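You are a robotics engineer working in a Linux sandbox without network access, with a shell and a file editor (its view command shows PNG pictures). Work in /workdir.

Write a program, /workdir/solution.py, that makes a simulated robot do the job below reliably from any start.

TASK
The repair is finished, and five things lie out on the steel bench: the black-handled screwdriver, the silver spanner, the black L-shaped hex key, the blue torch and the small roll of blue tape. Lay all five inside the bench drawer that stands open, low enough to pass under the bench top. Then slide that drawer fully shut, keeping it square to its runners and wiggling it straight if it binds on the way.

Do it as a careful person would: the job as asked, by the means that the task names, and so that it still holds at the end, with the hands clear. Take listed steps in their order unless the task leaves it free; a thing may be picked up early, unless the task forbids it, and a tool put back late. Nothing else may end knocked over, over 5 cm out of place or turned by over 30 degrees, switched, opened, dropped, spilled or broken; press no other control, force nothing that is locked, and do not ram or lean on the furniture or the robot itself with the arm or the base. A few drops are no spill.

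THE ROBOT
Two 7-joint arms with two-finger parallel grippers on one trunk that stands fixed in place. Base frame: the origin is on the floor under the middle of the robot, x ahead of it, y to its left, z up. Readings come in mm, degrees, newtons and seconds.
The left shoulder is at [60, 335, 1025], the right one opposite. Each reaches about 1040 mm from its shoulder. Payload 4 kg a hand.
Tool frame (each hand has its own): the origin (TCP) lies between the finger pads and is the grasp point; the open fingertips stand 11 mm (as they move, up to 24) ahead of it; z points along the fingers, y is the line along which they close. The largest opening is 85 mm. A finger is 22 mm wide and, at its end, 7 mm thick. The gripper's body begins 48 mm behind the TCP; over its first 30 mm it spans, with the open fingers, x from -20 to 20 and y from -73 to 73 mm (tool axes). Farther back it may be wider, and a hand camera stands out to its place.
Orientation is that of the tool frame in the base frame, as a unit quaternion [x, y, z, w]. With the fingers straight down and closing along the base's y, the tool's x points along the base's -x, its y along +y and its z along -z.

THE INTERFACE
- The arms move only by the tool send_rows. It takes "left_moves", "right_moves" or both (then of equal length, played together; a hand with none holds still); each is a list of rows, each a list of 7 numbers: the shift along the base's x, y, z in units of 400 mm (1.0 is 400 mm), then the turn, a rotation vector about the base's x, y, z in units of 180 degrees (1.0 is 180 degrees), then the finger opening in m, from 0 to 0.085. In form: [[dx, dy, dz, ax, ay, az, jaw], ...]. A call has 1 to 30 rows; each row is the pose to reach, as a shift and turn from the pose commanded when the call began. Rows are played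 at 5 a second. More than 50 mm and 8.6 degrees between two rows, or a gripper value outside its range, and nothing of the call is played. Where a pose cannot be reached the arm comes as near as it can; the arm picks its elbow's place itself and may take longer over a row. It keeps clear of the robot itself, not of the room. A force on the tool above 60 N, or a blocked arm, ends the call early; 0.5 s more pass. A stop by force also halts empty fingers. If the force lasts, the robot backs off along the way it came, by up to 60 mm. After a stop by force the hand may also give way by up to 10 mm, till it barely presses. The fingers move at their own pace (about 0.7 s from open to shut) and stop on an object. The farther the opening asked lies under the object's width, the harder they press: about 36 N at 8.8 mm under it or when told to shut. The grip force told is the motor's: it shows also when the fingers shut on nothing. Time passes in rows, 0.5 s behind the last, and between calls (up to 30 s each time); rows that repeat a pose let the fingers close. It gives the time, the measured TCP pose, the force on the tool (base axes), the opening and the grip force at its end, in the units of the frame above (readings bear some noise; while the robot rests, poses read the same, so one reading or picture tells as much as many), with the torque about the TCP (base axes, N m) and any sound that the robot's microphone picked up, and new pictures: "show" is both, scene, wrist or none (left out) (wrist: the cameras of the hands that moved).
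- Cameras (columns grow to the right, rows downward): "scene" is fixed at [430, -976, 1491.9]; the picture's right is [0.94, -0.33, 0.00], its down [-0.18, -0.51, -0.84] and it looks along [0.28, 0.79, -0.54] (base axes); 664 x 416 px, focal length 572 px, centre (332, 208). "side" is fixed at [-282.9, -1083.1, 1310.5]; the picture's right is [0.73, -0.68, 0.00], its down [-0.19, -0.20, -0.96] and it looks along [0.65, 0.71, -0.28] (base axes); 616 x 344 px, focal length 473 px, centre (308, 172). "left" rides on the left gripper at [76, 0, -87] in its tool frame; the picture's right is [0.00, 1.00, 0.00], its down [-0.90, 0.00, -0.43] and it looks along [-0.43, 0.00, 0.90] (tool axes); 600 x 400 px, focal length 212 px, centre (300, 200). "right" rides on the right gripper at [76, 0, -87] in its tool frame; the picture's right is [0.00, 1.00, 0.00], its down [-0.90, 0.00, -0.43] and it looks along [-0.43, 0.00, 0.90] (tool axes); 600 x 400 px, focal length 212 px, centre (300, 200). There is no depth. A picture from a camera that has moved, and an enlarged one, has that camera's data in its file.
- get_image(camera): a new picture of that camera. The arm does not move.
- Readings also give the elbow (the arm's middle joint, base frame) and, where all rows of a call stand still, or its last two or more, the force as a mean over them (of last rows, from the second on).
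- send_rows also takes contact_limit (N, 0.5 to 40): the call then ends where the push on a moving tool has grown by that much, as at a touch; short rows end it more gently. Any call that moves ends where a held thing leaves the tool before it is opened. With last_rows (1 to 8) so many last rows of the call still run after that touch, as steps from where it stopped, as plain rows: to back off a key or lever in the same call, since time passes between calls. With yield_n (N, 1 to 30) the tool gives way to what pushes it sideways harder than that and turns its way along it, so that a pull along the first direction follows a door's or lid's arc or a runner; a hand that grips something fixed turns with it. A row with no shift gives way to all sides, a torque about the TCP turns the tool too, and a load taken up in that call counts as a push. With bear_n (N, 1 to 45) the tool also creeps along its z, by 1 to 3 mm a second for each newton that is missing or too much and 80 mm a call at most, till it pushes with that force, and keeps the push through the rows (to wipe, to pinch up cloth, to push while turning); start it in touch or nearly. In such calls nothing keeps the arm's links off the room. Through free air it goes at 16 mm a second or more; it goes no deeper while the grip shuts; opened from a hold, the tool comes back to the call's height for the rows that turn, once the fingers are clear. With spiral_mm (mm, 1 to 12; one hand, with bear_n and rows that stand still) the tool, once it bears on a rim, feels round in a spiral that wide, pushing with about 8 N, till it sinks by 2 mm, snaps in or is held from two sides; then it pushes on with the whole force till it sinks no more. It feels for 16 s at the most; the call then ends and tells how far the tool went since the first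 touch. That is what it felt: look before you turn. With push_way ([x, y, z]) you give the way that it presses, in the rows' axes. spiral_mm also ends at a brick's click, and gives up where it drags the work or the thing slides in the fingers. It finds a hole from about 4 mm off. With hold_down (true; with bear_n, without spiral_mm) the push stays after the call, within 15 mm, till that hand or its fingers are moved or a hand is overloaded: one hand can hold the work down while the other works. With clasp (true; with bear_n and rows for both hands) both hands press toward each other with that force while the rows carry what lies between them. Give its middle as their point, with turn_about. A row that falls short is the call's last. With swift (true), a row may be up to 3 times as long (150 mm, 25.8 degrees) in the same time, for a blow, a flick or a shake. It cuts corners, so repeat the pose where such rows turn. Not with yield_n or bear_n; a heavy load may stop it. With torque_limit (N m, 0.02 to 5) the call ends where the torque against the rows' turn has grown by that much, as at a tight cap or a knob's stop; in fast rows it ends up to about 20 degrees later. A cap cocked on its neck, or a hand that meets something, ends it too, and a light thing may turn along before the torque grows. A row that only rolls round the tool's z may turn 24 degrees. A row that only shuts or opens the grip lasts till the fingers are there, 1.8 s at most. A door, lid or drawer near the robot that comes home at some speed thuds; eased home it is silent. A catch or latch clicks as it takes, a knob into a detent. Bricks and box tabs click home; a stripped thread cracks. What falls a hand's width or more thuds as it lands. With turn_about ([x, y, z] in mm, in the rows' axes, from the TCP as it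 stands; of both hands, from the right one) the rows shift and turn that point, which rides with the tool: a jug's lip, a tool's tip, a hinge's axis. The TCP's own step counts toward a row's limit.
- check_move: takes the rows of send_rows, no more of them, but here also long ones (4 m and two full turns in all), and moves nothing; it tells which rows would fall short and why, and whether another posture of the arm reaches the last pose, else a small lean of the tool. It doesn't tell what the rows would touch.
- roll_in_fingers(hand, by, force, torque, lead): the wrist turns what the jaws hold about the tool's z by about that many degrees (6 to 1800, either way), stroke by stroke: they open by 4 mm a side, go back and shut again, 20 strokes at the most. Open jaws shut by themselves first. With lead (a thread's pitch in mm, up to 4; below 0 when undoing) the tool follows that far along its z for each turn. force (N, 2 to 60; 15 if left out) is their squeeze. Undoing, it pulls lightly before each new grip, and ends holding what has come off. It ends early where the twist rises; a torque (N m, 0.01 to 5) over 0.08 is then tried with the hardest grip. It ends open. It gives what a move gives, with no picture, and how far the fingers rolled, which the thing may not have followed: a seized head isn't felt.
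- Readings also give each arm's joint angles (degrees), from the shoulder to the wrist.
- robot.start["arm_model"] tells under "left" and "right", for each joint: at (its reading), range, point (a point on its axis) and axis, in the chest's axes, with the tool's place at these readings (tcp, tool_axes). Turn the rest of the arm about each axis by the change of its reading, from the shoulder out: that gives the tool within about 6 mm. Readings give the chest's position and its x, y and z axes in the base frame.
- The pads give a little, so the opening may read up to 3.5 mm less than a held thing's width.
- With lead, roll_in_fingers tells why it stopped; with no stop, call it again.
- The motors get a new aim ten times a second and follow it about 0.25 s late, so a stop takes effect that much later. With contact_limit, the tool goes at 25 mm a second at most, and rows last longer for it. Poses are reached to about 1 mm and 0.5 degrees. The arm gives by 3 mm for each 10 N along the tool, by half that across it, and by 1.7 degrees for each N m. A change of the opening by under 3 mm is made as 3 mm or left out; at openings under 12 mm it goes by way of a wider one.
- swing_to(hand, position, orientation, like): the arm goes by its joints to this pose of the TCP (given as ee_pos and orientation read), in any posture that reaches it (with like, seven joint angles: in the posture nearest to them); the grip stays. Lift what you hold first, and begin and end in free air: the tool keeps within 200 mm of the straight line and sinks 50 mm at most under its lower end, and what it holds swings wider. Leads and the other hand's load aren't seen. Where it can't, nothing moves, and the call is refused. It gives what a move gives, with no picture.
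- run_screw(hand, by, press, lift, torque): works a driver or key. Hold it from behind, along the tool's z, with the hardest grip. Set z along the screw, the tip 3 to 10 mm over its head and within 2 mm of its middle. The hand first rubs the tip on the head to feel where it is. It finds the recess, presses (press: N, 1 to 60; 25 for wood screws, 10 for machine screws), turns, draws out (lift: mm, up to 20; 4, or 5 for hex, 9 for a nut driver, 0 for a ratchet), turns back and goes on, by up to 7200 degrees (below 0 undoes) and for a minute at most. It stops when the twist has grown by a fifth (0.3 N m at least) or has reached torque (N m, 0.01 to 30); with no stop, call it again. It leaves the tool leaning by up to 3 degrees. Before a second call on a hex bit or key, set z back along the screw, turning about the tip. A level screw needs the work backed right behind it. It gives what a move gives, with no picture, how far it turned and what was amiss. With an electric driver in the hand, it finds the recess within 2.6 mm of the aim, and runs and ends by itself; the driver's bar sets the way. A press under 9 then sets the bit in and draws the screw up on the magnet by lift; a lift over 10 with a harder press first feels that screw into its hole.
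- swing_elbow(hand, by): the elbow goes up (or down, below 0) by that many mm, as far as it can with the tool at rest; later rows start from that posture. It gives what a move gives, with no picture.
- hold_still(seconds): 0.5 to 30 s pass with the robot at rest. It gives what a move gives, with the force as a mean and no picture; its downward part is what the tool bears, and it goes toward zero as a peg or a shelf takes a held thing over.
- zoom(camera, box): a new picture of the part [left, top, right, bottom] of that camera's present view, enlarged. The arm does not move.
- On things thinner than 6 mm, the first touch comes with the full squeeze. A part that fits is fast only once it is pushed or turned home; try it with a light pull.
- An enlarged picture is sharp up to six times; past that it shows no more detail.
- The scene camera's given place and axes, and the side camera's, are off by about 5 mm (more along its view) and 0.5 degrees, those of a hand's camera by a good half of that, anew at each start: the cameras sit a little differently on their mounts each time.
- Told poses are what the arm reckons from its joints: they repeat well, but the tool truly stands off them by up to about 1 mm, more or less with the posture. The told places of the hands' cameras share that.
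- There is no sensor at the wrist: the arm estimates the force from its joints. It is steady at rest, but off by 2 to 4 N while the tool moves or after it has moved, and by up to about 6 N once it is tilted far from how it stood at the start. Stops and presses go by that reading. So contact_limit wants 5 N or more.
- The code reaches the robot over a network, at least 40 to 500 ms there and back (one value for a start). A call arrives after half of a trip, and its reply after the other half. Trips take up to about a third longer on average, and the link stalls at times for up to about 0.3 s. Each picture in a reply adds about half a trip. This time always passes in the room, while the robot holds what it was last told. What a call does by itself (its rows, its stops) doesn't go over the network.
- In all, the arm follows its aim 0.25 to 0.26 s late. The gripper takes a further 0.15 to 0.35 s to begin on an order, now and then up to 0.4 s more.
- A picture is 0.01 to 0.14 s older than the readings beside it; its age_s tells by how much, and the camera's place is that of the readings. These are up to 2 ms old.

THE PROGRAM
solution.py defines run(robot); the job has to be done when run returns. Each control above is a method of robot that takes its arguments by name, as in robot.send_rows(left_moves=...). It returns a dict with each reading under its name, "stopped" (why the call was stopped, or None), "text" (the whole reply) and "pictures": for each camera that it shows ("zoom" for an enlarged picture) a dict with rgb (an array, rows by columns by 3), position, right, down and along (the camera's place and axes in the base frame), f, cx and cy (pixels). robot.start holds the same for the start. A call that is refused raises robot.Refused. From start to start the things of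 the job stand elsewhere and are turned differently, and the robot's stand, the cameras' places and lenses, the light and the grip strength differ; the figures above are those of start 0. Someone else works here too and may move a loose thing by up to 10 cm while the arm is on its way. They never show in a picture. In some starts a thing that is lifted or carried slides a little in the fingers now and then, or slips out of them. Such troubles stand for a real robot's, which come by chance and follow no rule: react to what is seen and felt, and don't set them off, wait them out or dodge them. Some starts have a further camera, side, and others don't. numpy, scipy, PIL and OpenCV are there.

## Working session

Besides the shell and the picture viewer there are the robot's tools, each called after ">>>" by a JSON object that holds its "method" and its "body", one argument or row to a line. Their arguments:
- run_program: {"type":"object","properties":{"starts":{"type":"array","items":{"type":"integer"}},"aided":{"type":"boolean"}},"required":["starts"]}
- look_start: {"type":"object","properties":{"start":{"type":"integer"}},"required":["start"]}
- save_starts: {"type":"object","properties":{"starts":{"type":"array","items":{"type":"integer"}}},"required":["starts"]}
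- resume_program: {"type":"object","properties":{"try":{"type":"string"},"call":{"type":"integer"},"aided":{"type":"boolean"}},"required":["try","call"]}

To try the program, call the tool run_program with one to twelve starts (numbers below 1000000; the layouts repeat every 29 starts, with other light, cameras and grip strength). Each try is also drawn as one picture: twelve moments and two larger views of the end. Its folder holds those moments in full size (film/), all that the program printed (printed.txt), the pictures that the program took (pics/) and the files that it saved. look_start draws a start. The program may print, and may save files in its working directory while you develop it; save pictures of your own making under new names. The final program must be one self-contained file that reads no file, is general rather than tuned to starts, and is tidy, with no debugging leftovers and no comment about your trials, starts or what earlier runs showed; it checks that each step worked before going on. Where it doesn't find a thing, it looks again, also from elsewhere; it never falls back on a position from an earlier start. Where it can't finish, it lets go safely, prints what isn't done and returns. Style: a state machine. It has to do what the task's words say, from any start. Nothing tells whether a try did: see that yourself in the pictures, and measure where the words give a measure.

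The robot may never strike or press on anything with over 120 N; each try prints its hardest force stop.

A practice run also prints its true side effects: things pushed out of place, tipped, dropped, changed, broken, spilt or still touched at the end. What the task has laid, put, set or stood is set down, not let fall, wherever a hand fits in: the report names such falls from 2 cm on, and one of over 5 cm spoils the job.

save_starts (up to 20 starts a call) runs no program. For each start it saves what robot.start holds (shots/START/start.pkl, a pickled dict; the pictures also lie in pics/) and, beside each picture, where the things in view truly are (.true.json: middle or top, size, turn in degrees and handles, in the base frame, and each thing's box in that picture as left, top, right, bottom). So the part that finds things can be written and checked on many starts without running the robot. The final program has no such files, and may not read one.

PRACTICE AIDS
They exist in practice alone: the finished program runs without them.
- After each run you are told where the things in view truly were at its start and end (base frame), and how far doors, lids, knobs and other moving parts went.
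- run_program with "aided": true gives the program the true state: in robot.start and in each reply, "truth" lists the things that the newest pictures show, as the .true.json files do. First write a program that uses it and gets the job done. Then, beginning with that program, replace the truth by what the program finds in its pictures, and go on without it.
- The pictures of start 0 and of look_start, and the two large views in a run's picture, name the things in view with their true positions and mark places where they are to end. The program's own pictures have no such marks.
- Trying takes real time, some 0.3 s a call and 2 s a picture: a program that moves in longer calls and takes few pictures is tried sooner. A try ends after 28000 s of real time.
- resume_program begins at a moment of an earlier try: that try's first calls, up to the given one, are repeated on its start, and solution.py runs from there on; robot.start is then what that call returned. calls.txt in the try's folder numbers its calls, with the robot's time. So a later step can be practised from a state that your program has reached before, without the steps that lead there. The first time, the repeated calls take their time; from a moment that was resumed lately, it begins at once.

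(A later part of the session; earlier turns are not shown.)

```bash
cd /workdir && cat src/p2_model.py src/p3_vision.py
```

```text
# ---------------------------------------------------------------- the bench and the five things

TOP_Z, SLAB_UNDER_Z, BENCH_END_Y = 800.0, 760.0, -350.0
FLOOR_Z, WALL_Z, PANEL_Z, HANDLE_Z = 639.0, 733.0, 755.0, 690.0
# Places on the shut drawer along the bench's x; subtract how far it stands open.
HANDLE_X, PANEL_X, PANEL_BACK_X, INSIDE_X = -2.0, 31.0, 49.0, 56.0
INSIDE_HALF, PANEL_HALF, HANDLE_HALF = 215.0, 229.0, 55.0
TYPICAL_OPENING = 260.0
# Parts of the top that belong to trays and other things which must stay as they are: (x from, y from, y to).
CLUTTER = ((505.0, -500.0, -30.0), (520.0, -30.0, 260.0), (538.0, 260.0, 540.0), (445.0, 540.0, 2000.0),
           (255.0, 635.0, 2000.0))
CLUTTER_Z = 915.0


def gap_to_clutter(points, bench):
    x, y, z = bench.into(points).T
    return float(min(np.max([back - x, low - y, y - high, z - CLUTTER_Z], 0).min() for back, low, high in CLUTTER))


class Outline:
    """Edge points of a model: place (complex x + iy), unit normal, height, kind of edge, weight and part."""

    def __init__(self):
        self.groups = []

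    def add(self, places, normals, z, kind, weight=1.0):
        self.groups.append((np.asarray(places), np.asarray(normals), z, kind, weight))

    def add_line(self, a, b, z, weight=1.0, spacing=6.0, kind="any"):
        places = np.linspace(a, b, 1 + int(abs(b - a) / spacing))
        self.add(places, np.full(len(places), 1j * (b - a) / abs(b - a)), z, kind, weight)

    @property
    def total(self):
        return sum(len(places) * weight for places, _, _, _, weight in self.groups if weight > 0)


def bench_outline():
    outline = Outline()
    outline.add_line(2 + 1j * (BENCH_END_Y + 5), 2 + 500j, TOP_Z - 2, 0.7)
    outline.add_line(5 + 1j * (BENCH_END_Y + 1), 450 + 1j * (BENCH_END_Y + 1), TOP_Z - 2, 0.7)
    return outline


def add_side_walls(outline, opening):
    for y in (-INSIDE_HALF - 2, INSIDE_HALF + 2):
        outline.add_line(INSIDE_X - opening + 1j * y, -10 + 1j * y, WALL_Z, 2.0)
    return outline


def add_panel(outline, opening):
    for x in (PANEL_X, PANEL_BACK_X):
        outline.add_line(x - opening - 1j * PANEL_HALF, x - opening + 1j * PANEL_HALF, PANEL_Z)
    return outline


def add_front_wall(outline, opening):
    for x, z in ((PANEL_BACK_X, WALL_Z), (INSIDE_X - 2.0, FLOOR_Z)):
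        outline.add_line(x - opening - 1j * INSIDE_HALF, x - opening + 1j * INSIDE_HALF, z)
    return outline


# A place to take a thing by: its point, the way the thing runs there, its width, the height of its axis,
# and whether it is near enough to the thing's weight to carry it into the drawer.
Hold = namedtuple("Hold", "x y along width height balanced")


class Shape:
    """A thing seen from above, about its own middle with x along its length.

    `parts` are (x from, x to, kind of edge), `holds` come best first, and `ends` are lines past the
    thing's ends where no edge should go on. Leaning fingers ride up over a thing that is `upright_only`.
    The hex key's short arm points to its `side` (1 is left), or `hangs` down by that many mm.
    """

    def __init__(self, name, draw, z, top, blur, parts, holds, turns=(0.0, 180.0), ends=(), upright_only=False,
                 side=0, hangs=0.0):
        self.name, self.z, self.blur, self.holds, self.turns = name, z, blur, holds, turns
        self.flat, self.upright_only, self.side, self.hangs = z < 6.0, upright_only, side, hangs
        canvas = np.zeros((400, 1000), np.uint8)
        draw(Pen(canvas))
        smooth = cv2.GaussianBlur(canvas.astype(np.float32), (0, 0), 4.0)
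        slope = -(cv2.Sobel(smooth, cv2.CV_32F, 1, 0) + 1j * cv2.Sobel(smooth, cv2.CV_32F, 0, 1))
        cols, rows = np.vstack([c[::8, 0] for c in cv2.findContours(canvas, cv2.RETR_LIST, cv2.CHAIN_APPROX_NONE)[0]]).T
        places = Pen.to_mm(cols, rows)
        normals = slope[rows, cols] / np.maximum(np.abs(slope[rows, cols]), 1e-9)
        self.outline = Outline()
        for low, high, kind in parts:
            inside = (places.real >= low) & (places.real < high)
            self.outline.add(places[inside], normals[inside], z, kind)
        for a, b in ends:
            self.outline.add_line(a, b, z, -0.6, 2.0)
        rows, cols = np.nonzero(canvas[::24, ::24])
        body = np.concatenate([places[::2], Pen.to_mm(cols * 24, rows * 24)])
        self.body = np.stack([body.real, body.imag, top(body.real) + 0.0 * body.real], -1)
        self.reach, self.length = float(np.abs(places).max()), float(np.ptp(places.real))


class Pen:
    """Draws in mm on a canvas of four pixels a mm."""

    def __init__(self, canvas):
        self.canvas = canvas

    @staticmethod
    def to_mm(cols, rows):
        return (cols - 500 + 1j * (rows - 200)) / 4.0

    @staticmethod
    def to_pixels(points):
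        return np.round(np.array(points, float) * 4 + [500, 200]).astype(np.int32)

    def profile(self, *stations):
        points = list(stations) + [(x, -half) for x, half in stations[::-1]]
        cv2.fillPoly(self.canvas, [self.to_pixels(points)], 1)

    def disc(self, x, radius, ink=1):
        cv2.circle(self.canvas, tuple(int(v) for v in self.to_pixels((x, 0))), int(radius * 4), ink, -1)

    def stroke(self, points, width, ink=1):
        cv2.polylines(self.canvas, [self.to_pixels(points)], False, ink, int(width * 4))


def draw_screwdriver(pen):
    pen.profile((101, 1), (97, 2.7), (4, 2.7), (4, 10), (0, 13.3), (-10, 13), (-22, 13.8), (-40, 16.6),
                (-84, 17), (-94, 13.5), (-101, 4))


def draw_spanner(pen):
    pen.profile((60, 9.3), (45, 7.6), (0, 6.2), (-66, 5.8))
    pen.disc(72.5, 14.6)
    pen.disc(-75.5, 10.3)
    pen.disc(-75.5, 6.0, 0)
    pen.stroke([(75, 0), (95, 0)], 12.5, 0)


def hex_key(side):
    def draw(pen):
        pen.stroke([(x, y * side) for x, y in ((-44, -15), (35, -15), (41, -12.5), (43.7, -6), (43.7, 15))], 6.2)
    ends = [(-50 + 1j * y * side, -90 + 1j * y * side) for y in (-12, -18)]
    ends += [(52 + 1j * y * side, 80 + 1j * y * side) for y in (-12, -18)]
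    return Shape("hex key", draw, 3.0, lambda x: 6.0, 1.2, [(-60, -5, "dark"), (-5, 36, "dark"), (36, 60, "dark")],
                 [Hold(x, -15.0 * side, 0.0, 6.0, 3.0, True) for x in (8.0, -10.0)]
                 + [Hold(-32.0, -15.0 * side, 0.0, 6.0, 3.0, False), Hold(43.7, 7.0 * side, 90.0, 6.0, 3.0, False)],
                 ends=ends, upright_only=True, side=side)


def hanging_key():
    """The hex key with its bend past the top's edge; it is known by the part of its long arm that is on the top."""
    return Shape("hex key", lambda pen: pen.stroke([(-44, 0), (40, 0)], 6.2), 3.0, lambda x: 6.0, 1.2,
                 [(-60, -20, "dark"), (-20, 8, "dark")], [Hold(x, 0.0, 0.0, 6.0, 3.0, False) for x in (0.0, -15.0)],
                 ends=[(-50 + 1j * y, -75 + 1j * y) for y in (-3, 3)], upright_only=True, hangs=30.0)


def draw_torch(pen):
    pen.profile((83.5, 20), (81, 22), (48, 22), (38, 19), (26, 14.7), (-72, 14.5), (-79, 12), (-83, 4))


def draw_tape(pen):
    pen.disc(0, 30.5)
    pen.disc(0, 19.5, 0)


@lru_cache(maxsize=None)
def shapes():
    """Each thing's name with the shapes it can lie in."""
    screwdriver = Shape("screwdriver", draw_screwdriver, 15.0, lambda x: np.where(x < 5, 32.0, 19.0), 1.3,
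                        [(-110, -50, "dark"), (-50, 5, "dark"), (5, 110, "any")],
                        [Hold(-46.0, 0.0, 0.0, 33.0, 15.5, True), Hold(-62.0, 0.0, 0.0, 34.0, 15.5, True),
                         Hold(-80.0, 0.0, 0.0, 34.0, 15.5, False), Hold(-10.0, 0.0, 0.0, 27.0, 15.0, False)])
    spanner = Shape("spanner", draw_spanner, 4.5, lambda x: 9.0, 1.0,
                    [(-90, -64, "any"), (-64, 0, "any"), (0, 58, "any"), (58, 90, "any")],
                    [Hold(x, 0.0, 0.0, 13.0, 3.5, abs(x) < 30) for x in (6.0, -14.0, 26.0, 42.0, -46.0)],
                    ends=[(94 * s + 1j * y, 129 * s + 1j * y) for s in (-1, 1) for y in (-6.5, 6.5)])
    torch = Shape("torch", draw_torch, 19.0, lambda x: np.interp(x, [-83, 25, 48], [30, 38, 44]), 2.5,
                  [(-90, -30, "blue"), (-30, 30, "blue"), (30, 90, "blue")],
                  [Hold(2.0, 0.0, 0.0, 30.0, 19.0, True), Hold(-18.0, 0.0, 0.0, 30.0, 18.0, True),
                   Hold(-58.0, 0.0, 0.0, 30.0, 15.5, False), Hold(66.0, 0.0, 0.0, 44.0, 22.0, False)])
    tape = Shape("tape", draw_tape, 17.0, lambda x: 19.0, 2.5, [(-40, 0, "blue"), (0, 40, "blue")],
                 [Hold(0.0, 0.0, 0.0, 61.0, 11.0, True)], turns=tuple(np.arange(0.0, 360.0, 15.0)))
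    return {"screwdriver": [screwdriver], "spanner": [spanner], "hex key": [hex_key(1), hex_key(-1), hanging_key()],
            "torch": [torch], "tape": [tape]}


class Thing:
    """A shape that lies at `frame` on a surface of height `level`."""

    def __init__(self, shape, frame, level, score=0.0):
        self.shape, self.frame, self.level, self.score = shape, frame, level, score
        self.slant = 0.0

    @property
    def middle(self):
        return self.frame.out([0.0, 0.0, self.level + self.shape.z])

    @property
    def body(self):
        return self.frame.out(self.shape.body) + self.level * UP


# ---------------------------------------------------------------- seeing

# What the open gripper hides in its own camera, as (right, down) over the focal length.
GRIPPER_IN_VIEW = np.array([(-0.49, 0.10), (-0.29, 0.10), (-0.29, 0.38), (-0.26, 0.57), (0.26, 0.57), (0.27, 0.38),
                            (0.27, 0.10), (0.48, 0.10), (0.66, 0.34), (0.98, 0.37), (1.5, 0.72), (1.5, 1.5),
                            (-1.5, 1.5), (-1.5, 0.72), (-0.98, 0.37), (-0.66, 0.34)])
SURE = {"screwdriver": 0.45, "spanner": 0.40, "hex key": 0.70, "torch": 0.55, "tape": 0.50}
FAINT = 0.05
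SHADOW_X = -20.0


def project(picture, points):
    offset = np.asarray(points, float) - picture["position"]
    depth = np.maximum(offset @ picture["along"], 1e-3)
    return (picture["cx"] + picture["f"] * (offset @ picture["right"]) / depth,
            picture["cy"] + picture["f"] * (offset @ picture["down"]) / depth, depth)


def steps_in(values, blur):
    """Gradients as complex numbers, scaled so that a sharp step gives its height; `blur` in cells."""
    values = cv2.GaussianBlur(values, (0, 0), blur)
    return (cv2.Sobel(values, cv2.CV_32F, 1, 0) + 1j * cv2.Sobel(values, cv2.CV_32F, 0, 1)) * (2.5 * blur / 8)


def smoothed(field, blur):
    pairs = cv2.GaussianBlur(np.dstack([field.real, field.imag]), (0, 0), blur)
    return pairs[..., 0] + 1j * pairs[..., 1]


def blueness(rgb):
    return (rgb[..., 2] - rgb[..., 0]) / (rgb[..., 2] + rgb[..., 0] + 30.0)


class Photo:
    """A picture with a record of its pixels that are still free to be explained."""

    def __init__(self, picture, on_hand=True):
        self.picture = picture
        self.rgb = np.asarray(picture["rgb"], np.float32)
        self.free = np.ones(self.rgb.shape[:2], np.uint8)
        if on_hand:
            hidden = GRIPPER_IN_VIEW * picture["f"] + [picture["cx"], picture["cy"]]
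            cv2.fillPoly(self.free, [hidden.astype(np.int32)], 0)

    def shows(self, points):
        """The share of these points that lie on free pixels."""
        cols, rows, _ = project(self.picture, points)
        cols, rows = (np.clip(v, -9, 9999).astype(np.float32)[None] for v in (cols, rows))
        return float(cv2.remap(self.free, cols, rows, cv2.INTER_NEAREST).mean())

    def keep_inside(self, corners):
        """Give up all pixels outside this outline."""
        cols, rows, depth = project(self.picture, np.linspace(corners, np.roll(corners, 1, 0), 20).reshape(-1, 3))
        pixels = np.clip(np.stack([cols, rows], -1)[depth > 20.0], -3000, 3000).astype(np.int32)
        self.free &= cv2.fillConvexPoly(np.zeros_like(self.free), cv2.convexHull(pixels), 1)

    def cover_blue(self):
        blue = blueness(cv2.GaussianBlur(self.rgb, (0, 0), 1.0))
        blue = (blue > np.median(blue[self.free > 0]) + 0.17).astype(np.uint8)
        self.free[cv2.dilate(blue, np.ones((7, 7), np.uint8)) > 0] = 0

    def cover(self, thing):
        body = thing.body
        for points in (body, body * [1, 1, 0] + thing.middle * UP):
            for col, row, depth in zip(*project(self.picture, points)):
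                if abs(col) < 9999 and abs(row) < 9999:
                    cv2.circle(self.free, (int(col), int(row)), int(4.0 * self.picture["f"] / depth) + 1, 0, -1)


class PlanView:
    """A photo redrawn from above, for the plane at height z, over a box (x0, x1, y0, y1) of `frame`."""

    def __init__(self, photo, frame, box, z, cell, blur):
        self.cell, self.blur, self.corner = cell, blur, complex(box[0], box[2])
        xs, ys = np.meshgrid(np.arange(box[0], box[1], cell), np.arange(box[2], box[3], cell))
        cols, rows, depth = project(photo.picture, frame.out(np.stack([xs, ys, np.full_like(xs, z)], -1)))
        cols, rows = (np.clip(v - 0.5, -9, 9999).astype(np.float32) for v in (cols, rows))
        rgb = photo.rgb
        pixels_a_cell = cell * photo.picture["f"] / np.median(depth)
        if 1.3 < pixels_a_cell < 20:
            rgb = cv2.GaussianBlur(rgb, (0, 0), 0.4 * pixels_a_cell)
        self.rgb = cv2.remap(rgb, cols, rows, cv2.INTER_LINEAR, borderMode=cv2.BORDER_REPLICATE)
        self.light = np.log(self.rgb.mean(2) + 15.0)
        self.seen = (cv2.remap(photo.free, cols, rows, cv2.INTER_NEAREST) * (depth > 20)).astype(np.float32)
        self.fields = {}

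    def field(self, kind):
        """Edges of dark things, of blue things (both point outward) or of any kind (angle doubled)."""
        if kind not in self.fields:
            blur = self.blur / self.cell
            if kind == "any":
                squares = smoothed(steps_in(self.light, max(0.6 * blur, 0.8)) ** 2, 0.8 * blur)
                edges = squares / (np.abs(squares) + FAINT ** 2)
            else:
                steps = steps_in(self.light if kind == "dark" else -blueness(self.rgb), blur)
                edges = steps * np.abs(steps) / (np.abs(steps) ** 2 + (0.12 if kind == "dark" else 0.08) ** 2)
            self.fields[kind] = (edges * self.seen).astype(np.complex64)
        return self.fields[kind]

    def sample(self, grid, places):
        cells = (places - self.corner) / self.cell
        cols, rows = (np.atleast_2d(v).astype(np.float32) for v in (cells.real, cells.imag))
        if not np.iscomplexobj(grid):
            return cv2.remap(grid, cols, rows, cv2.INTER_LINEAR)
        pairs = cv2.remap(grid.view(np.float32).reshape(*grid.shape, 2), cols, rows, cv2.INTER_LINEAR)
        return pairs[..., 0] + 1j * pairs[..., 1]


def supports(outline, view_at, poses):
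    """For poses (x, y, yaw), how well each group of the outline lies on edges: poses by groups, -1 to 1."""
    poses = np.atleast_2d(poses)
    shift, turn = (poses[:, 0] + 1j * poses[:, 1])[:, None], np.exp(1j * np.radians(poses[:, 2]))[:, None]
    result = []
    for places, normals, z, kind, _ in outline.groups:
        view = view_at(z)
        wanted = (normals * turn) ** (2 if kind == "any" else 1)
        result.append((view.sample(view.field(kind), shift + turn * places) * np.conj(wanted)).real.mean(1))
    return np.stack(result, -1)


def fit_of(outline, view_at, poses):
    weights = np.array([len(group[0]) * group[4] for group in outline.groups])
    support = supports(outline, view_at, poses)
    return np.where(weights < 0, np.maximum(support, 0.0), support) @ weights / outline.total


def polish(outline, view_at, pose, mm, degrees):
    """The best fitting pose near this one, by ever finer grids."""
    ticks = np.linspace(-1, 1, 7)
    grid = np.stack(np.meshgrid(ticks, ticks, ticks), -1).reshape(-1, 3) * [mm, mm, degrees]
    for scale in (1.0, 0.5, 0.2):
        poses = np.asarray(pose) + scale * grid
        fits = fit_of(outline, view_at, poses)
        pose = poses[np.argmax(fits)]
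    return pose, float(fits.max())


def sweep(outline, fields, view, yaws, allowed, keep, apart):
    """The `keep` best poses of the outline anywhere in the view; `fields` maps (z, kind) to edge fields."""
    height, width = view.seen.shape
    margin = int(max(np.abs(group[0]).max() for group in outline.groups) / view.cell) + 2
    size = (fft.next_fast_len(height + margin), fft.next_fast_len(width + margin))
    spectra = {key: fft.fft2(field, size) for key, field in fields.items()}
    best, best_yaw = np.full((height, width), -1.0, np.float32), np.zeros((height, width))
    for yaw in yaws:
        turn = np.exp(1j * np.radians(yaw))
        kernels = {key: np.zeros(size, np.complex64) for key in fields}
        for places, normals, z, kind, weight in outline.groups:
            if (z, kind) in kernels:
                cells = places * turn / view.cell
                index = (np.round(cells.imag).astype(int) % size[0], np.round(cells.real).astype(int) % size[1])
                np.add.at(kernels[z, kind], index, weight * (normals * turn) ** (2 if kind == "any" else 1))
        fit = fft.ifft2(sum(spectra[key] * np.conj(fft.fft2(kernels[key])) for key in fields)).real[:height, :width]
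        best_yaw[fit > best] = yaw
        best = np.maximum(best, fit)
    rows, cols = np.indices(best.shape)
    places = view.corner + (cols + 1j * rows) * view.cell
    best[~allowed(places)] = -np.inf
    poses = []
    while len(poses) < keep and best.max() > 0:
        peak = np.unravel_index(np.argmax(best), best.shape)
        poses.append((places[peak].real, places[peak].imag, best_yaw[peak]))
        best[np.abs(places - places[peak]) < apart] = -np.inf
    return poses


def darkness(shape, view, pose):
    """0 to 1: whether the shape's dark parts are darker than what lies on each side of them."""
    groups = [group for group in shape.outline.groups if group[3] == "dark"]
    if not groups:
        return 1.0
    turn = np.exp(1j * np.radians(pose[2]))
    places = complex(*pose[:2]) + turn * np.concatenate([group[0] for group in groups])
    normals = turn * np.concatenate([group[1] for group in groups])
    half = shape.holds[0].width / 2
    outside, inside = places + (6.0 + 0.4 * half) * normals, places - min(half, 9.0) * normals
    seen = (view.sample(view.seen, outside) * view.sample(view.seen, inside))[0] > 0.9
    if seen.sum() < 15:
        return 0.0
    contrast = (view.sample(view.light, outside) - view.sample(view.light, inside))[0][seen]
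    return float(np.clip((np.percentile(contrast, 30) - 0.04) / 0.16, 0.0, 1.0))


def find_thing(name, photo, frame, box, level, possible):
    """The best possible match for this thing with its middle in the box of `frame`; its score runs from 0 to 1."""
    best = None
    for shape in shapes()[name]:
        z, pad = level + shape.z, shape.reach + 30.0
        wide = PlanView(photo, frame, np.add(box, [-pad, pad, -pad, pad]), z, 2.0, max(shape.blur, 1.6))
        kinds = {group[3] for group in shape.outline.groups if group[4] > 0}
        yaws = [0.0] if name == "tape" else np.arange(0.0, 360.0, 3.0 if shape.reach > 60 else 5.0)
        candidates = sweep(shape.outline, {(shape.z, kind): wide.field(kind) for kind in kinds}, wide, yaws,
                           lambda p: (p.real >= box[0]) & (p.real <= box[1]) & (p.imag >= box[2]) & (p.imag <= box[3]),
                           4, 12.0)
        for x, y, yaw in candidates:
            near = PlanView(photo, frame, (x - pad, x + pad, y - pad, y + pad), z, 0.7, shape.blur)
            pose, fit = polish(shape.outline, lambda _: near, (x, y, yaw), 3.0, 0.0 if name == "tape" else 3.0)
            if shape.reach > 60:
                turned, turned_fit = polish(shape.outline, lambda _: near, pose + [0, 0, 180], 5.0, 2.0)
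                pose, fit = (turned, turned_fit) if turned_fit > fit else (pose, fit)
            parts = [s for s, group in zip(supports(shape.outline, lambda _: near, pose)[0], shape.outline.groups)
                     if group[4] > 0]
            thing = Thing(shape, frame.shifted(*pose), level, (0.7 * fit + 0.3 * min(parts)) * darkness(shape, near, pose))
            if (best is None or thing.score > best.score) and possible(thing):
                best = thing
    return best


def find_things(names, picture, frame, box, level, possible, window=None):
    """The best match for each name, seen through the window if there is one.

    The plainest things come first and claim their pixels.
    """
    photo, whole, found = Photo(picture), Photo(picture), {}
    if window is not None:
        photo.keep_inside(window)
        whole.keep_inside(window)
    for name in ("torch", "tape", "screwdriver", "hex key", "spanner"):
        if name == "screwdriver":
            photo.cover_blue()
        thing = find_thing(name, photo, frame, box, level, possible) if name in names else None
        if thing is None:
            continue
        if name in ("screwdriver", "hex key") and thing.score > SURE[name] - 0.1:
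            photo.cover(thing)
        sight = thing.middle - picture["position"]
        thing.slant = float(np.degrees(np.arctan2(np.hypot(*sight[:2]), -sight[2])))
        if whole.shows(thing.body) > 0.7 and thing.slant < 58.0:
            found[name] = thing
    return found


def guess_benches(pictures):
    """Likely places of the bench with its drawer open, from all pictures together; the likeliest first."""
    outline = add_panel(add_side_walls(bench_outline(), TYPICAL_OPENING), TYPICAL_OPENING)
    fields = {}
    for z in (TOP_Z - 2, PANEL_Z, WALL_Z):
        total = 0.0
        for name, picture in pictures.items():
            view = PlanView(Photo(picture, name in HANDS), Frame(0, 0, 0), (-300, 1400, -1300, 1300), z, 4.0, 4.0)
            total = total + view.field("any")
        fields[z, "any"] = smoothed(total, 1.2)[::2, ::2]
    view.cell, view.seen = 8.0, view.seen[::2, ::2]
    poses = sweep(outline, fields, view, np.arange(-90.0, 90.1, 1.5),
                  lambda p: (np.abs(p) > 350) & (np.abs(p) < 1000) & (p.real > 0), 3, 60.0)
    return [Frame(*pose) for pose in poses]


def fit_bench(picture, bench, mm):
    """From a hand's picture over the drawer: the bench's frame, how far the drawer is open, and the fit."""
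    photo = Photo(picture)
    views = {z: PlanView(photo, bench, (-360, 480, -420, 540), z, 1.2, 1.8)
             for z in (TOP_Z - 2, SLAB_UNDER_Z, PANEL_Z, WALL_Z, FLOOR_Z)}
    outline = add_side_walls(bench_outline(), TYPICAL_OPENING - 60.0)
    outline.add_line(1 - 220j, 1 + 220j, SLAB_UNDER_Z, 0.7)
    outline.add_line(2 + 250j, 2 - 250j, TOP_Z - 2, 1.0, kind="dark")
    ticks, turns = np.arange(-mm, mm + 1, 2.5), np.arange(-3.0, 3.1, 0.5)
    poses = np.stack(np.meshgrid(ticks, ticks, turns), -1).reshape(-1, 3)
    pose, _ = polish(outline, views.get, poses[np.argmax(fit_of(outline, views.get, poses))], 2.5, 0.5)
    openings = np.arange(120.0, 345.0)
    slid = np.outer(openings, [-np.cos(np.radians(pose[2])), -np.sin(np.radians(pose[2])), 0.0])
    front = add_front_wall(add_panel(Outline(), 0.0), 0.0)
    opening = float(openings[np.argmax(fit_of(front, views.get, pose + slid))])
    pose, _ = polish(add_panel(outline, opening), views.get, pose, 1.5, 0.6)
    support = supports(outline, views.get, pose)[0]
    return bench.shifted(*pose), opening, float(min(support[0], support[2:4].mean(), support[5], support[6:].mean()))


def refit(thing, picture):
    """A thing fitted again near its place, by the part of it that shows; its score is per visible edge."""
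    shape, pad = thing.shape, thing.shape.reach + 30.0
    photo = Photo(picture)
    view = PlanView(photo, thing.frame, (-pad, pad, -pad, pad), thing.level + shape.z, 0.6, shape.blur)
    pose, fit = polish(shape.outline, lambda _: view, (0, 0, 0), 4.5, 0.0 if shape.name == "tape" else 1.5)
    places = np.concatenate([group[0] for group in shape.outline.groups if group[4] > 0])
    visible = float(view.sample(view.seen, places).mean())
    return Thing(shape, thing.frame.shifted(*pose), thing.level, fit / max(visible, 0.3))


def find_on_top(names, picture, bench, box):
    """The best matches among those that could rest there: mostly over the top, and not in the trays."""
    def possible(thing):
        x, y, _ = bench.into(thing.body).T
        inside = np.minimum(x, y - BENCH_END_Y)
        if thing.shape.hangs and inside[np.argmax(thing.shape.body[:, 0])] > 2.0:
            return False
        return (inside > 4.0).mean() > 0.55 and gap_to_clutter(thing.middle[None], bench) > 0.0

    return find_things(names, picture, bench, box, TOP_Z, possible)


def find_in_drawer(names, picture, bench, rise=0.0):
    """The best matches within the drawer's walls, `rise` over its floor and out of the top's shadow."""
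    front, side = INSIDE_X - bench.opening, INSIDE_HALF - 3.0
    window = bench.out([(x, y, FLOOR_Z) for x, y in ((front + 2.0, side + 25.0), (SHADOW_X, side + 25.0),
                                                     (SHADOW_X, -side - 25.0), (front + 2.0, -side - 25.0))])

    def possible(thing):
        x, y, _ = bench.into(thing.body).T
        return not thing.shape.hangs and x.min() > front - 10.0 and np.abs(y).max() < INSIDE_HALF + 10.0

    return find_things(names, picture, bench, (front + 5.0, SHADOW_X, -side, side), FLOOR_Z + rise, possible, window)
```

```bash
cd /workdir && cat src/p4_plan.py
```

```text
# ---------------------------------------------------------------- planning

STAND_OFF = 45.0
LOW_LIFT, HIGH_LIFT, LIFT_MARGIN = 14.0, 64.0, 20.0
ROOMY = 7.0
DETOUR = 90.0
RIGHTING_ROLL, HANGING_X = 50.0, 28.0
# The thick, long things share a row along the drawer's front; the others share one by the bench.
ROWS = (("screwdriver", "torch"), ("spanner", "hex key", "tape"))


def gap_to_things(points, things):
    """The least room between these points and the things, over them or beside them."""
    gap = 99.0
    for thing in things:
        body = thing.body
        near = points[(points[:, 2] < body[:, 2].max() + 30.0)
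                      & (np.hypot(*(points - thing.middle)[:, :2].T) < thing.shape.reach + 30.0)]
        if len(near):
            gap = min(gap, np.maximum(cdist(near[:, :2], body[:, :2]), near[:, 2:] - body[:, 2]).min())
    return float(gap)


def gaps_in_drawer(local, opening, spots):
    """For points (bench axes) let straight down at each spot (x, y): the least room to slab, panel and walls."""
    gaps = np.full(len(spots), 99.0)
    for axis, sign, limit, top in ((0, 1, 0.0, TOP_Z), (0, -1, opening - PANEL_BACK_X, PANEL_Z),
                                   (0, -1, opening - INSIDE_X, WALL_Z), (1, 1, INSIDE_HALF, WALL_Z),
                                   (1, -1, INSIDE_HALF, WALL_Z)):
        low = local[local[:, 2] < top + 8.0]
        if len(low):
            gaps = np.minimum(gaps, limit - (sign * low[:, axis]).max() - sign * spots[:, axis])
    return gaps


def hand_at(position, axes, opening):
    fingers, body = hand_points(float(np.round(opening)))
    return fingers @ axes.T + position, body @ axes.T + position


class Grip:
    """One way for one arm to take a thing, as deep as the surface under it allows."""

    def __init__(self, arm, thing, hold, turn, pitch, roll, play):
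        self.arm, self.thing, self.hold, self.turn, self.pitch, self.roll = arm, thing, hold, turn, pitch, roll
        self.opening = min(85.0, hold.width + 2 * play)
        self.axes = tool_down(thing.frame.yaw + hold.along + turn, pitch, roll)
        across, sideways, sinking = np.abs(self.axes[2])
        room = hold.height - (0.4 if thing.shape.flat else 2.5) - 10.0 * across
        self.ahead = max([5.0] + [tip_reach(w) - (room - (w / 2 + 7.0) * sideways) / sinking
                                  for w in (hold.width, self.opening)])
        self.depth = tip_reach(hold.width) - self.ahead + 10.0 * across
        self.position = thing.frame.out([hold.x, hold.y, thing.level + hold.height]) - self.ahead * self.axes[:, 2]
        self.on_top = self.position + (TOP_Z - thing.level) * UP
        self.above = self.on_top - STAND_OFF * self.axes[:, 2]
        self.firm = hold.balanced and abs(pitch) <= 20.0 and (thing.shape.flat or self.depth > 6.5)
        self.end_roll, self.end_height = 0.0 if self.firm else roll, hold.height
        self.gap = self.cost = 0.0

    def carrying(self, frame, level):
        """The tool's pose when the thing, so held, lies at `frame`; a firm grip is set straight on the way."""
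        axes = tool_down(frame.yaw + self.hold.along + self.turn, self.pitch, self.end_roll)
        return frame.out([self.hold.x, self.hold.y, level + self.end_height]) - self.ahead * axes[:, 2], axes

    def roll_to(self, side):
        """Have the hand roll on the way, so that a hanging key's short arm comes down on this side."""
        self.end_roll, self.end_height = RIGHTING_ROLL * side * np.cos(np.radians(self.turn)), 16.0

    def swept(self, stops):
        """Points that the hand and the underside of the held thing pass on the way through these poses."""
        underside = self.thing.body * [1, 1, 0] + self.thing.level * UP
        local = np.vstack([(underside - self.position) @ self.axes, *hand_points(self.hold.width)])
        poses = [pose for a, b in zip(stops, stops[1:]) for pose in self.arm.path(a, b, 20.0, 10.0)]
        return np.vstack([local @ axes.T + position for position, axes in stops[:1] + poses])

    @property
    def key(self):
        return self.thing.shape.name, self.hold.x, self.turn

    @property
    def release(self):
        return min(85.0, self.hold.width + 11.0)


def plan_grips(thing, arms, others, bench, misses):
    """Yield the grips that are in reach and clear of everything, the best first."""
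    shape, options = thing.shape, []
    if thing.level < TOP_Z and bench.into(thing.body)[:, 0].max() > -6.0:
        return
    rolls = (0,) if shape.name == "tape" else (0, 4, -4, 8, -8) if shape.flat else range(-24, 25, 6)
    leans = [(0, 0)] if shape.upright_only else product((0, 10, -10, 20, 30, 40, 50, 58), rolls)
    for (rank, hold), turn, (pitch, roll) in product(enumerate(shape.holds), shape.turns, leans):
        for play in (12.0, 7.0):
            grip = Grip(None, thing, hold, turn, pitch, roll, play)
            if grip.depth < (-0.5 if shape.flat else 2.5):
                continue
            for arm in arms:
                stretch = max(arm.stretch(grip.position, grip.axes), arm.stretch(grip.above, grip.axes))
                if stretch < 730.0:
                    cost = (8.0 * rank + 0.7 * abs(pitch) + (2.5 if shape.flat else 1.2) * abs(roll) + 3.0 * (12.0 - play)
                            + 0.4 * max(stretch - 705.0, 0.0) + 0.01 * stretch + 15.0 * (not grip.firm)
                            + abs(arm.spin(grip.position, grip.axes)) / 30.0 + 3.0 * arms.index(arm)
                            + 6.0 * misses[grip.key])
                    options.append((cost, arm, (hold, turn, pitch, roll, play)))
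    tight = []
    for cost, arm, choice in sorted(options, key=lambda option: option[0]):
        grip = Grip(arm, thing, *choice)
        grip.cost = cost
        if not (arm.reaches(grip.position, grip.axes, 730.0) and arm.reaches(grip.above, grip.axes, 730.0)):
            continue
        fingers, body = hand_at(grip.position, grip.axes, grip.opening)
        if body[:, 2].min() < thing.level + 8.0 or gap_to_things(body, [thing]) < 4.0:
            continue
        points = np.vstack([fingers, body, fingers - 20.0 * grip.axes[:, 2]])
        if thing.level < TOP_Z:
            fixed = gaps_in_drawer(bench.into(points), bench.opening, np.zeros((1, 2)))[0] - 3.0
        else:
            fixed = gap_to_clutter(points, bench)
        grip.gap = min(gap_to_things(points, others), fixed)
        if grip.gap >= ROOMY:
            yield grip
        elif fixed > 2.0 and grip.gap > 0.5:
            tight.append(grip)
    yield from sorted(tight, key=lambda g: -g.gap)


def shares_of_row(name, laid, lying, arms, bench):
    """For each order of the things in this one's row: (its y, how ill that order suits the others)."""
    shares = []
    for order in permutations(next(row for row in ROWS if name in row)):
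        lengths = np.array([shapes()[other][0].length for other in order])
        gap = (2 * INSIDE_HALF - lengths.sum()) / (len(order) + 1.6)
        ys = dict(zip(order, -INSIDE_HALF + np.cumsum(lengths + gap) + 0.3 * gap - lengths / 2))
        cost = 0.0
        for other in set(order) - {name}:
            if other in laid:
                cost += 0.6 * max(abs(bench.into(laid[other].middle)[1] - ys[other]) - 15.0, 0.0)
            elif other in lying:
                arm = min(arms, key=lambda a: np.linalg.norm(lying[other].middle - a.shoulder))
                cost += 0.1 * max(np.hypot(*(bench.out([-90.0, ys[other], 0.0]) - arm.shoulder)[:2]) - 620.0, 0.0)
        shares.append((ys[name], cost))
    return np.array(shares)


def crowding_at(local, spots, laid, bench):
    """For points (bench axes) put at each spot (x, y): a cost for touching things in the drawer, thick ones most."""
    costs = np.zeros(len(spots))
    for thing in laid:
        body = bench.into(thing.body)
        low = local[local[:, 2] < body[:, 2].max() + 5.0]
        low = np.unique(np.round(low[:, :2] / 4.0), axis=0) * 2.0
        free = np.ones((400, 400), np.uint8)
        for x, y in body[:, :2] / 2.0 + 200.0:
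            cv2.circle(free, (int(y), int(x)), 1, 0, -1)
        room = 2.0 * cv2.distanceTransform(free, cv2.DIST_L2, 3)
        cells = np.clip((spots[:, None] / 2.0 + low + 200.0).astype(int), 0, 399)
        gaps = room[cells[..., 0], cells[..., 1]].min(1)
        costs += (4.0 if thing.shape.flat else 12.0) * np.maximum(8.0 - gaps, 0.0) ** 1.5
    return costs


def plan_slot(grip, laid, lying, arms, bench, shunned=()):
    """Where in the drawer the thing, so held, can be let straight down: (cost, a Thing there), or None."""
    shape = grip.thing.shape
    shares = shares_of_row(shape.name, laid, lying, arms, bench)
    row_x = INSIDE_X - bench.opening + 70.0 if shape.name in ROWS[0] else -60.0
    grid = np.meshgrid(np.arange(-bench.opening, -30.0, 3.0), np.arange(-192.0, 193.0, 6.0))
    everywhere = np.stack(grid, -1).reshape(-1, 2)
    options = []
    for yaw in np.arange(-180.0, 180.0, 15.0):
        frame = Frame(0.0, 0.0, yaw - grip.hold.along - grip.turn)
        position, axes = grip.carrying(frame, FLOOR_Z)
        body = Thing(shape, frame, FLOOR_Z).body
        hand = np.vstack(hand_at(position, axes, grip.release))
        gaps = np.minimum(gaps_in_drawer(hand, bench.opening, everywhere),
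                          gaps_in_drawer(body, bench.opening, everywhere) - 3.0)
        spots, gaps = everywhere[gaps > 5.0], gaps[gaps > 5.0]
        crowding = crowding_at(np.vstack([hand, body * [1, 1, 0] + FLOOR_Z * UP]), spots, laid.values(), bench)
        off_row, off_share = np.abs(spots[:, 0] + position[0] - row_x), np.abs(spots[:, 1:] - shares[:, 0])
        costs = (0.5 * off_row + 3.0 * np.maximum(off_row - 28.0, 0.0)
                 + (0.4 * off_share + 1.2 * np.maximum(off_share - 18.0, 0.0) + shares[:, 1]).min(1, initial=999.0)
                 + 6.0 * np.maximum(10.0 - gaps, 0.0) + crowding
                 + (0.05 if shape.name == "tape" else 0.7) * abs(abs(yaw) - 90.0))
        for spot in shunned:
            costs += 60.0 * (np.hypot(*(spots - spot).T) < 30.0)
        options += zip(costs, spots, [frame.yaw] * len(spots))
    best = None
    for cost, spot, yaw in sorted(options, key=lambda option: option[0]):
        if best is not None and cost >= best[0]:
            break
        frame = bench.shifted(*spot, yaw)
        position, axes = grip.carrying(frame, FLOOR_Z)
        if all(grip.arm.reaches(position + rise * UP, axes) for rise in (TOP_Z + HIGH_LIFT - FLOOR_Z, 0.0)):
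            cost += abs(grip.arm.spin(position, axes)) / 40.0
            if best is None or cost < best[0]:
                best = cost, Thing(shape, frame, FLOOR_Z)
    return best


def places_nearer(grip, bench, turns=(0, 25, -25, 50, -50)):
    """Yield places on the top for the held thing: those within an upright grip's reach and near by first."""
    thing, arm = grip.thing, grip.arm
    options = []
    for x, y, turn in product(np.arange(50.0, 400.0, 20.0), np.arange(-290.0, 500.0, 20.0), turns):
        middle = bench.out([x, y, 0.0])
        out = np.hypot(*(middle - arm.shoulder)[:2])
        way = np.linalg.norm(middle - thing.frame.origin)
        if way > 30.0 and out < max(np.hypot(*(thing.middle - arm.shoulder)[:2]) - 30.0, 690.0):
            options.append((way + 3.0 * max(out - 690.0, 0.0) + 0.7 * abs(turn), middle, turn))
    for _, middle, turn in sorted(options, key=lambda option: option[0])[:1500]:
        place = Thing(thing.shape, Frame(*middle[:2], thing.frame.yaw + turn), TOP_Z)
        x, y, _ = bench.into(place.body).T
        if min(x.min(), y.min() - BENCH_END_Y) > 12.0 + thing.shape.hangs and gap_to_clutter(place.body, bench) > 40.0:
            yield place


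def places_at_edge(grip, bench):
    """Places over the drawer where a key lies with its bend past the top's edge, the nearest first."""
    places = [Thing(grip.thing.shape, bench.shifted(HANGING_X, y, 180.0), TOP_Z) for y in range(-160, 161, 20)]
    return sorted(places, key=lambda place: np.linalg.norm(place.middle - grip.thing.middle))


def first_clear(grip, places, others, bench, lift=0.0):
    """The first of these places to which the held thing can be brought, at most `lift` over the top; or None."""
    def is_free(place):
        position, axes = grip.carrying(place.frame, TOP_Z)
        points = np.vstack([*hand_at(position, axes, grip.opening), place.body * [1, 1, 0] + TOP_Z * UP])
        return (grip.arm.reaches(position, axes) and gap_to_things(points, others) > 22.0
                and gap_to_clutter(points, bench) > 7.0)

    for place in islice(filter(is_free, places), 60):
        swept = grip.swept([(grip.on_top, grip.axes), grip.carrying(place.frame, TOP_Z)]) + lift * UP
        if gap_to_things(swept, others) > ROOMY and gap_to_clutter(swept, bench) > 2.0:
            return place
    return None


def plan_righting(thing, side, arms, others, bench, misses):
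    """A grip and a place that help a hex key back onto the side it lay on; or None.

    A key that has flipped over is laid with its bend past the top's edge, where its short arm swings down.
    A key that hangs so is rolled toward its proper side and laid on the top.
    """
    for lift, grip in product((0.0, HIGH_LIFT), islice(plan_grips(thing, arms, others, bench, misses), 8)):
        if thing.shape.hangs:
            grip.roll_to(side)
            places = places_nearer(grip, bench, range(-150, 181, 30))
        else:
            places = places_at_edge(grip, bench) if grip.firm else []
        place = first_clear(grip, places, others, bench, lift)
        if place is not None:
            return grip, place
    return None


class Rake:
    """One way to draw a thing toward an arm, with the fingertips set down behind it."""

    def __init__(self, arm, thing, hold, direction, pitch, opening):
        self.arm, self.thing, self.opening, self.pitch = arm, thing, opening, pitch
        self.axes = tool_down(direction, pitch)
        self.line = Frame(*thing.frame.out([hold.x, hold.y, 0.0])[:2], direction)
        body = self.line.into(thing.body)
        self.touched = [body[np.abs(body[:, 1] - side * (opening / 2 + 3.5)) < 5.0] for side in (1, -1)]
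        self.position = self.above = None
        self.gap = 0.0

    def set_behind(self):
        """Find the nearest place behind the thing where the hand comes down clear of it. True if it is in reach."""
        touched = np.vstack(self.touched)
        height = 0.3 if self.thing.shape.flat else 0.5 * (touched[:, 2].min() - TOP_Z)
        corner = tip_reach(self.opening) * self.axes[:, 2] - 11.0 * self.axes[:, 0]
        for behind in np.arange(6.0, 70.0, 4.0):
            self.position = self.line.out([touched[:, 0].max() + behind, 0.0, TOP_Z + height]) - corner
            self.above = self.position + STAND_OFF * UP
            if not all(self.arm.reaches(position, self.axes, 731.0) for position in (self.position, self.above)):
                return False
            if gap_to_things(np.vstack(hand_at(self.position, self.axes, self.opening)), [self.thing]) > 4.5:
                return True
        return False


def plan_rake(thing, arms, others, bench):
    """A rake for a thing that no grip reaches, and about where it will leave the thing; or None."""
    options = []
    for arm, hold, veer, pitch, opening in product(arms, thing.shape.holds, range(-45, 46, 15),
                                                   (10, 20, 30, 40, 50, 58, 65), (60.0, 20.0, 0.0)):
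        rake = Rake(arm, thing, hold, heading(thing.middle - arm.shoulder) + veer, pitch, opening)
        if not (all(len(part) for part in rake.touched) and rake.set_behind()):
            continue
        hand = np.vstack(hand_at(rake.position, rake.axes, opening))
        if hand[:, 2].min() < TOP_Z - 1.0 or gap_to_clutter(hand, bench) < 3.0:
            continue
        if gap_to_things(hand, others) < 4.0:
            continue
        askew = abs(rake.touched[0][:, 0].max() - rake.touched[1][:, 0].max()) / (opening + 7.0)
        for pull in (130.0, 90.0, 60.0, 35.0):
            way = -pull * rake.line.axes[:, 0]
            place = Thing(thing.shape, Frame(*(thing.frame.origin + way)[:2], thing.frame.yaw), TOP_Z)
            x, y, _ = bench.into(place.middle)
            if min(x, y - BENCH_END_Y) > 30.0 + 0.3 * pull:
                swept = np.vstack([points + k * way for points in (hand, thing.body) for k in np.linspace(0, 1, 5)])
                gap = gap_to_things(swept, others)
                cost = (40.0 * askew + 0.3 * (pitch + abs(veer) - opening - pull) + 50.0 * (gap < ROOMY)
                        + 0.5 * abs(hold.x - thing.shape.holds[0].x))
                options.append((cost, rake, place, gap))
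    if not options:
        return None
    _, rake, place, rake.gap = min(options, key=lambda option: option[0])
    return rake, place


def plan_move(name, lying, laid, arms, bench, misses):
    """The best grip for this thing, or failing that a rake, and the place it goes to; or None.

    The place is in the drawer or, for a thing that lies too far off for a firm grip, nearer on the top.
    """
    others = [thing for other, thing in {**lying, **laid}.items() if other != name]
    on_top = lying[name].level == TOP_Z
    best, tried, near_enough = (np.inf, None, None), set(), not on_top
    for grip in islice(plan_grips(lying[name], arms, others, bench, misses), 200):
        if best[1] is not None and (grip.gap < ROOMY or grip.cost + 30.0 >= best[0]):
            break
        kind = grip.arm.name, grip.hold, grip.pitch, grip.firm, grip.turn if name != "tape" else 0.0
        if kind in tried:
            continue
        tried.add(kind)
        slot = plan_slot(grip, laid, lying, arms, bench) if grip.firm else None
        if slot is not None and grip.cost + slot[0] < best[0]:
            best = grip.cost + slot[0], grip, slot[1]
        near_enough |= slot is not None and grip.pitch <= 0
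        if grip.cost + DETOUR < best[0] and not near_enough and (grip.pitch > 0 or not grip.firm):
            place = first_clear(grip, places_nearer(grip, bench), others, bench)
            best = best if place is None else (grip.cost + DETOUR, grip, place)
    if best[1] is not None:
        return best[1:]
    return plan_rake(lying[name], arms, others, bench) if on_top else None


def plan_look(target, distance, yaws, arms):
    """(arm, position, axes) that shows the target well from about this far and as upright as can be; or None."""
    sight = CAMERA_IN_TOOL + distance * np.array([-0.2, 0.0, 0.98])
    options = []
    for (rank, arm), (order, yaw), lean in product(enumerate(arms), enumerate(yaws), range(0, 51, 5)):
        outward = rot_z(heading(target - arm.shoulder)) @ [0.0, -np.radians(lean), 0.0]
        axes = Rotation.from_rotvec(outward).as_matrix() @ tool_down(yaw)
        position = target - axes @ sight
        if position[2] > TOP_Z + 85.0 and arm.reaches(position, axes):
            options.append((lean + 12.0 * rank + 8.0 * order, arm, position, axes))
    return min(options, key=lambda option: option[0])[1:] if options else None


def plan_carry(grip, place, others, bench):
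    """Poses from the grip to over the place: off the top's edges, and no higher than the things on the way ask."""
    start, (end, end_axes) = grip.on_top, grip.carrying(place.frame, TOP_Z)
    stops, lift = [(start, grip.axes), (end, end_axes)], LOW_LIFT + grip.thing.shape.hangs
    margin = LIFT_MARGIN if place.level == FLOOR_Z else ROOMY
    if place.level < grip.thing.level == TOP_Z:
        inward = bench.out(np.maximum(bench.into(start), [100.0, BENCH_END_Y + 90.0, 0.0]))
        ys = np.linspace(*np.clip(bench.into([end, grip.arm.shoulder])[:, 1], -130.0, 130.0), 7)
        before_drawer = max((grip.arm.pulled_in(bench.out([100.0, y, end[2] + LOW_LIFT]), end_axes) - LOW_LIFT * UP
                             for y in ys), key=lambda position: min(bench.into(position)[0], 90.0))
        stops[1:1] = [(inward, grip.axes)] if np.linalg.norm(inward - start) > 15.0 else []
        stops[-1:-1] = [(before_drawer, grip.axes), (before_drawer, end_axes)]
    swept = grip.swept([(grip.arm.pulled_in(position, axes, 724.0), axes) for position, axes in stops])
    while lift < HIGH_LIFT and gap_to_things(swept + lift * UP, others) < margin:
        lift += 10.0
    return [(grip.arm.pulled_in(position + lift * UP, axes, 730.0 if k == 0 else 724.0), axes)
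            for k, (position, axes) in enumerate(stops)]


def panel_pose(bench, side, opening):
    """The tool holding the drawer's front by the middle of its top edge."""
    return bench.out([PANEL_X + 12.0 - opening, 0.0, PANEL_Z - 15.0]), bench.axes @ tool_down(90.0 * side)


def handle_pose(bench, side, opening):
    """The tool holding the handle's bar in its fingertips; it leans back farther as it nears the bench."""
    axes = bench.axes @ tool_down(90.0 * side, 0.0, -side * np.interp(opening, [60.0, 130.0], [55.0, 35.0]))
    return bench.out([HANDLE_X - opening, 0.0, HANDLE_Z]) - 12.0 * axes[:, 2], axes


def plan_pushes(pose_of, bench, arms, goal):
    """Each (arm, its pose for an opening) that can slide the drawer to the opening `goal`, the easiest first."""
    options = []
    for (rank, arm), side in product(enumerate(arms), (1, -1)):
        poses = [pose_of(bench, side, opening) for opening in np.linspace(bench.opening, goal, 5)]
        if all(arm.reaches(*pose) for pose in poses):
            strain = max(np.abs(arm.joints(*pose)[[0, 5, 6]] * [1.0, 1.0, 0.6]).max() for pose in poses)
            options.append((strain + 10.0 * rank, arm, partial(pose_of, bench, side)))
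    return [option[1:] for option in sorted(options, key=lambda option: option[0])]


class Bench(Frame):
    """The bench's frame, with how far its drawer stands open."""

    def __init__(self, frame, opening):
        super().__init__(*frame.origin[:2], frame.yaw)
        self.opening = opening
```

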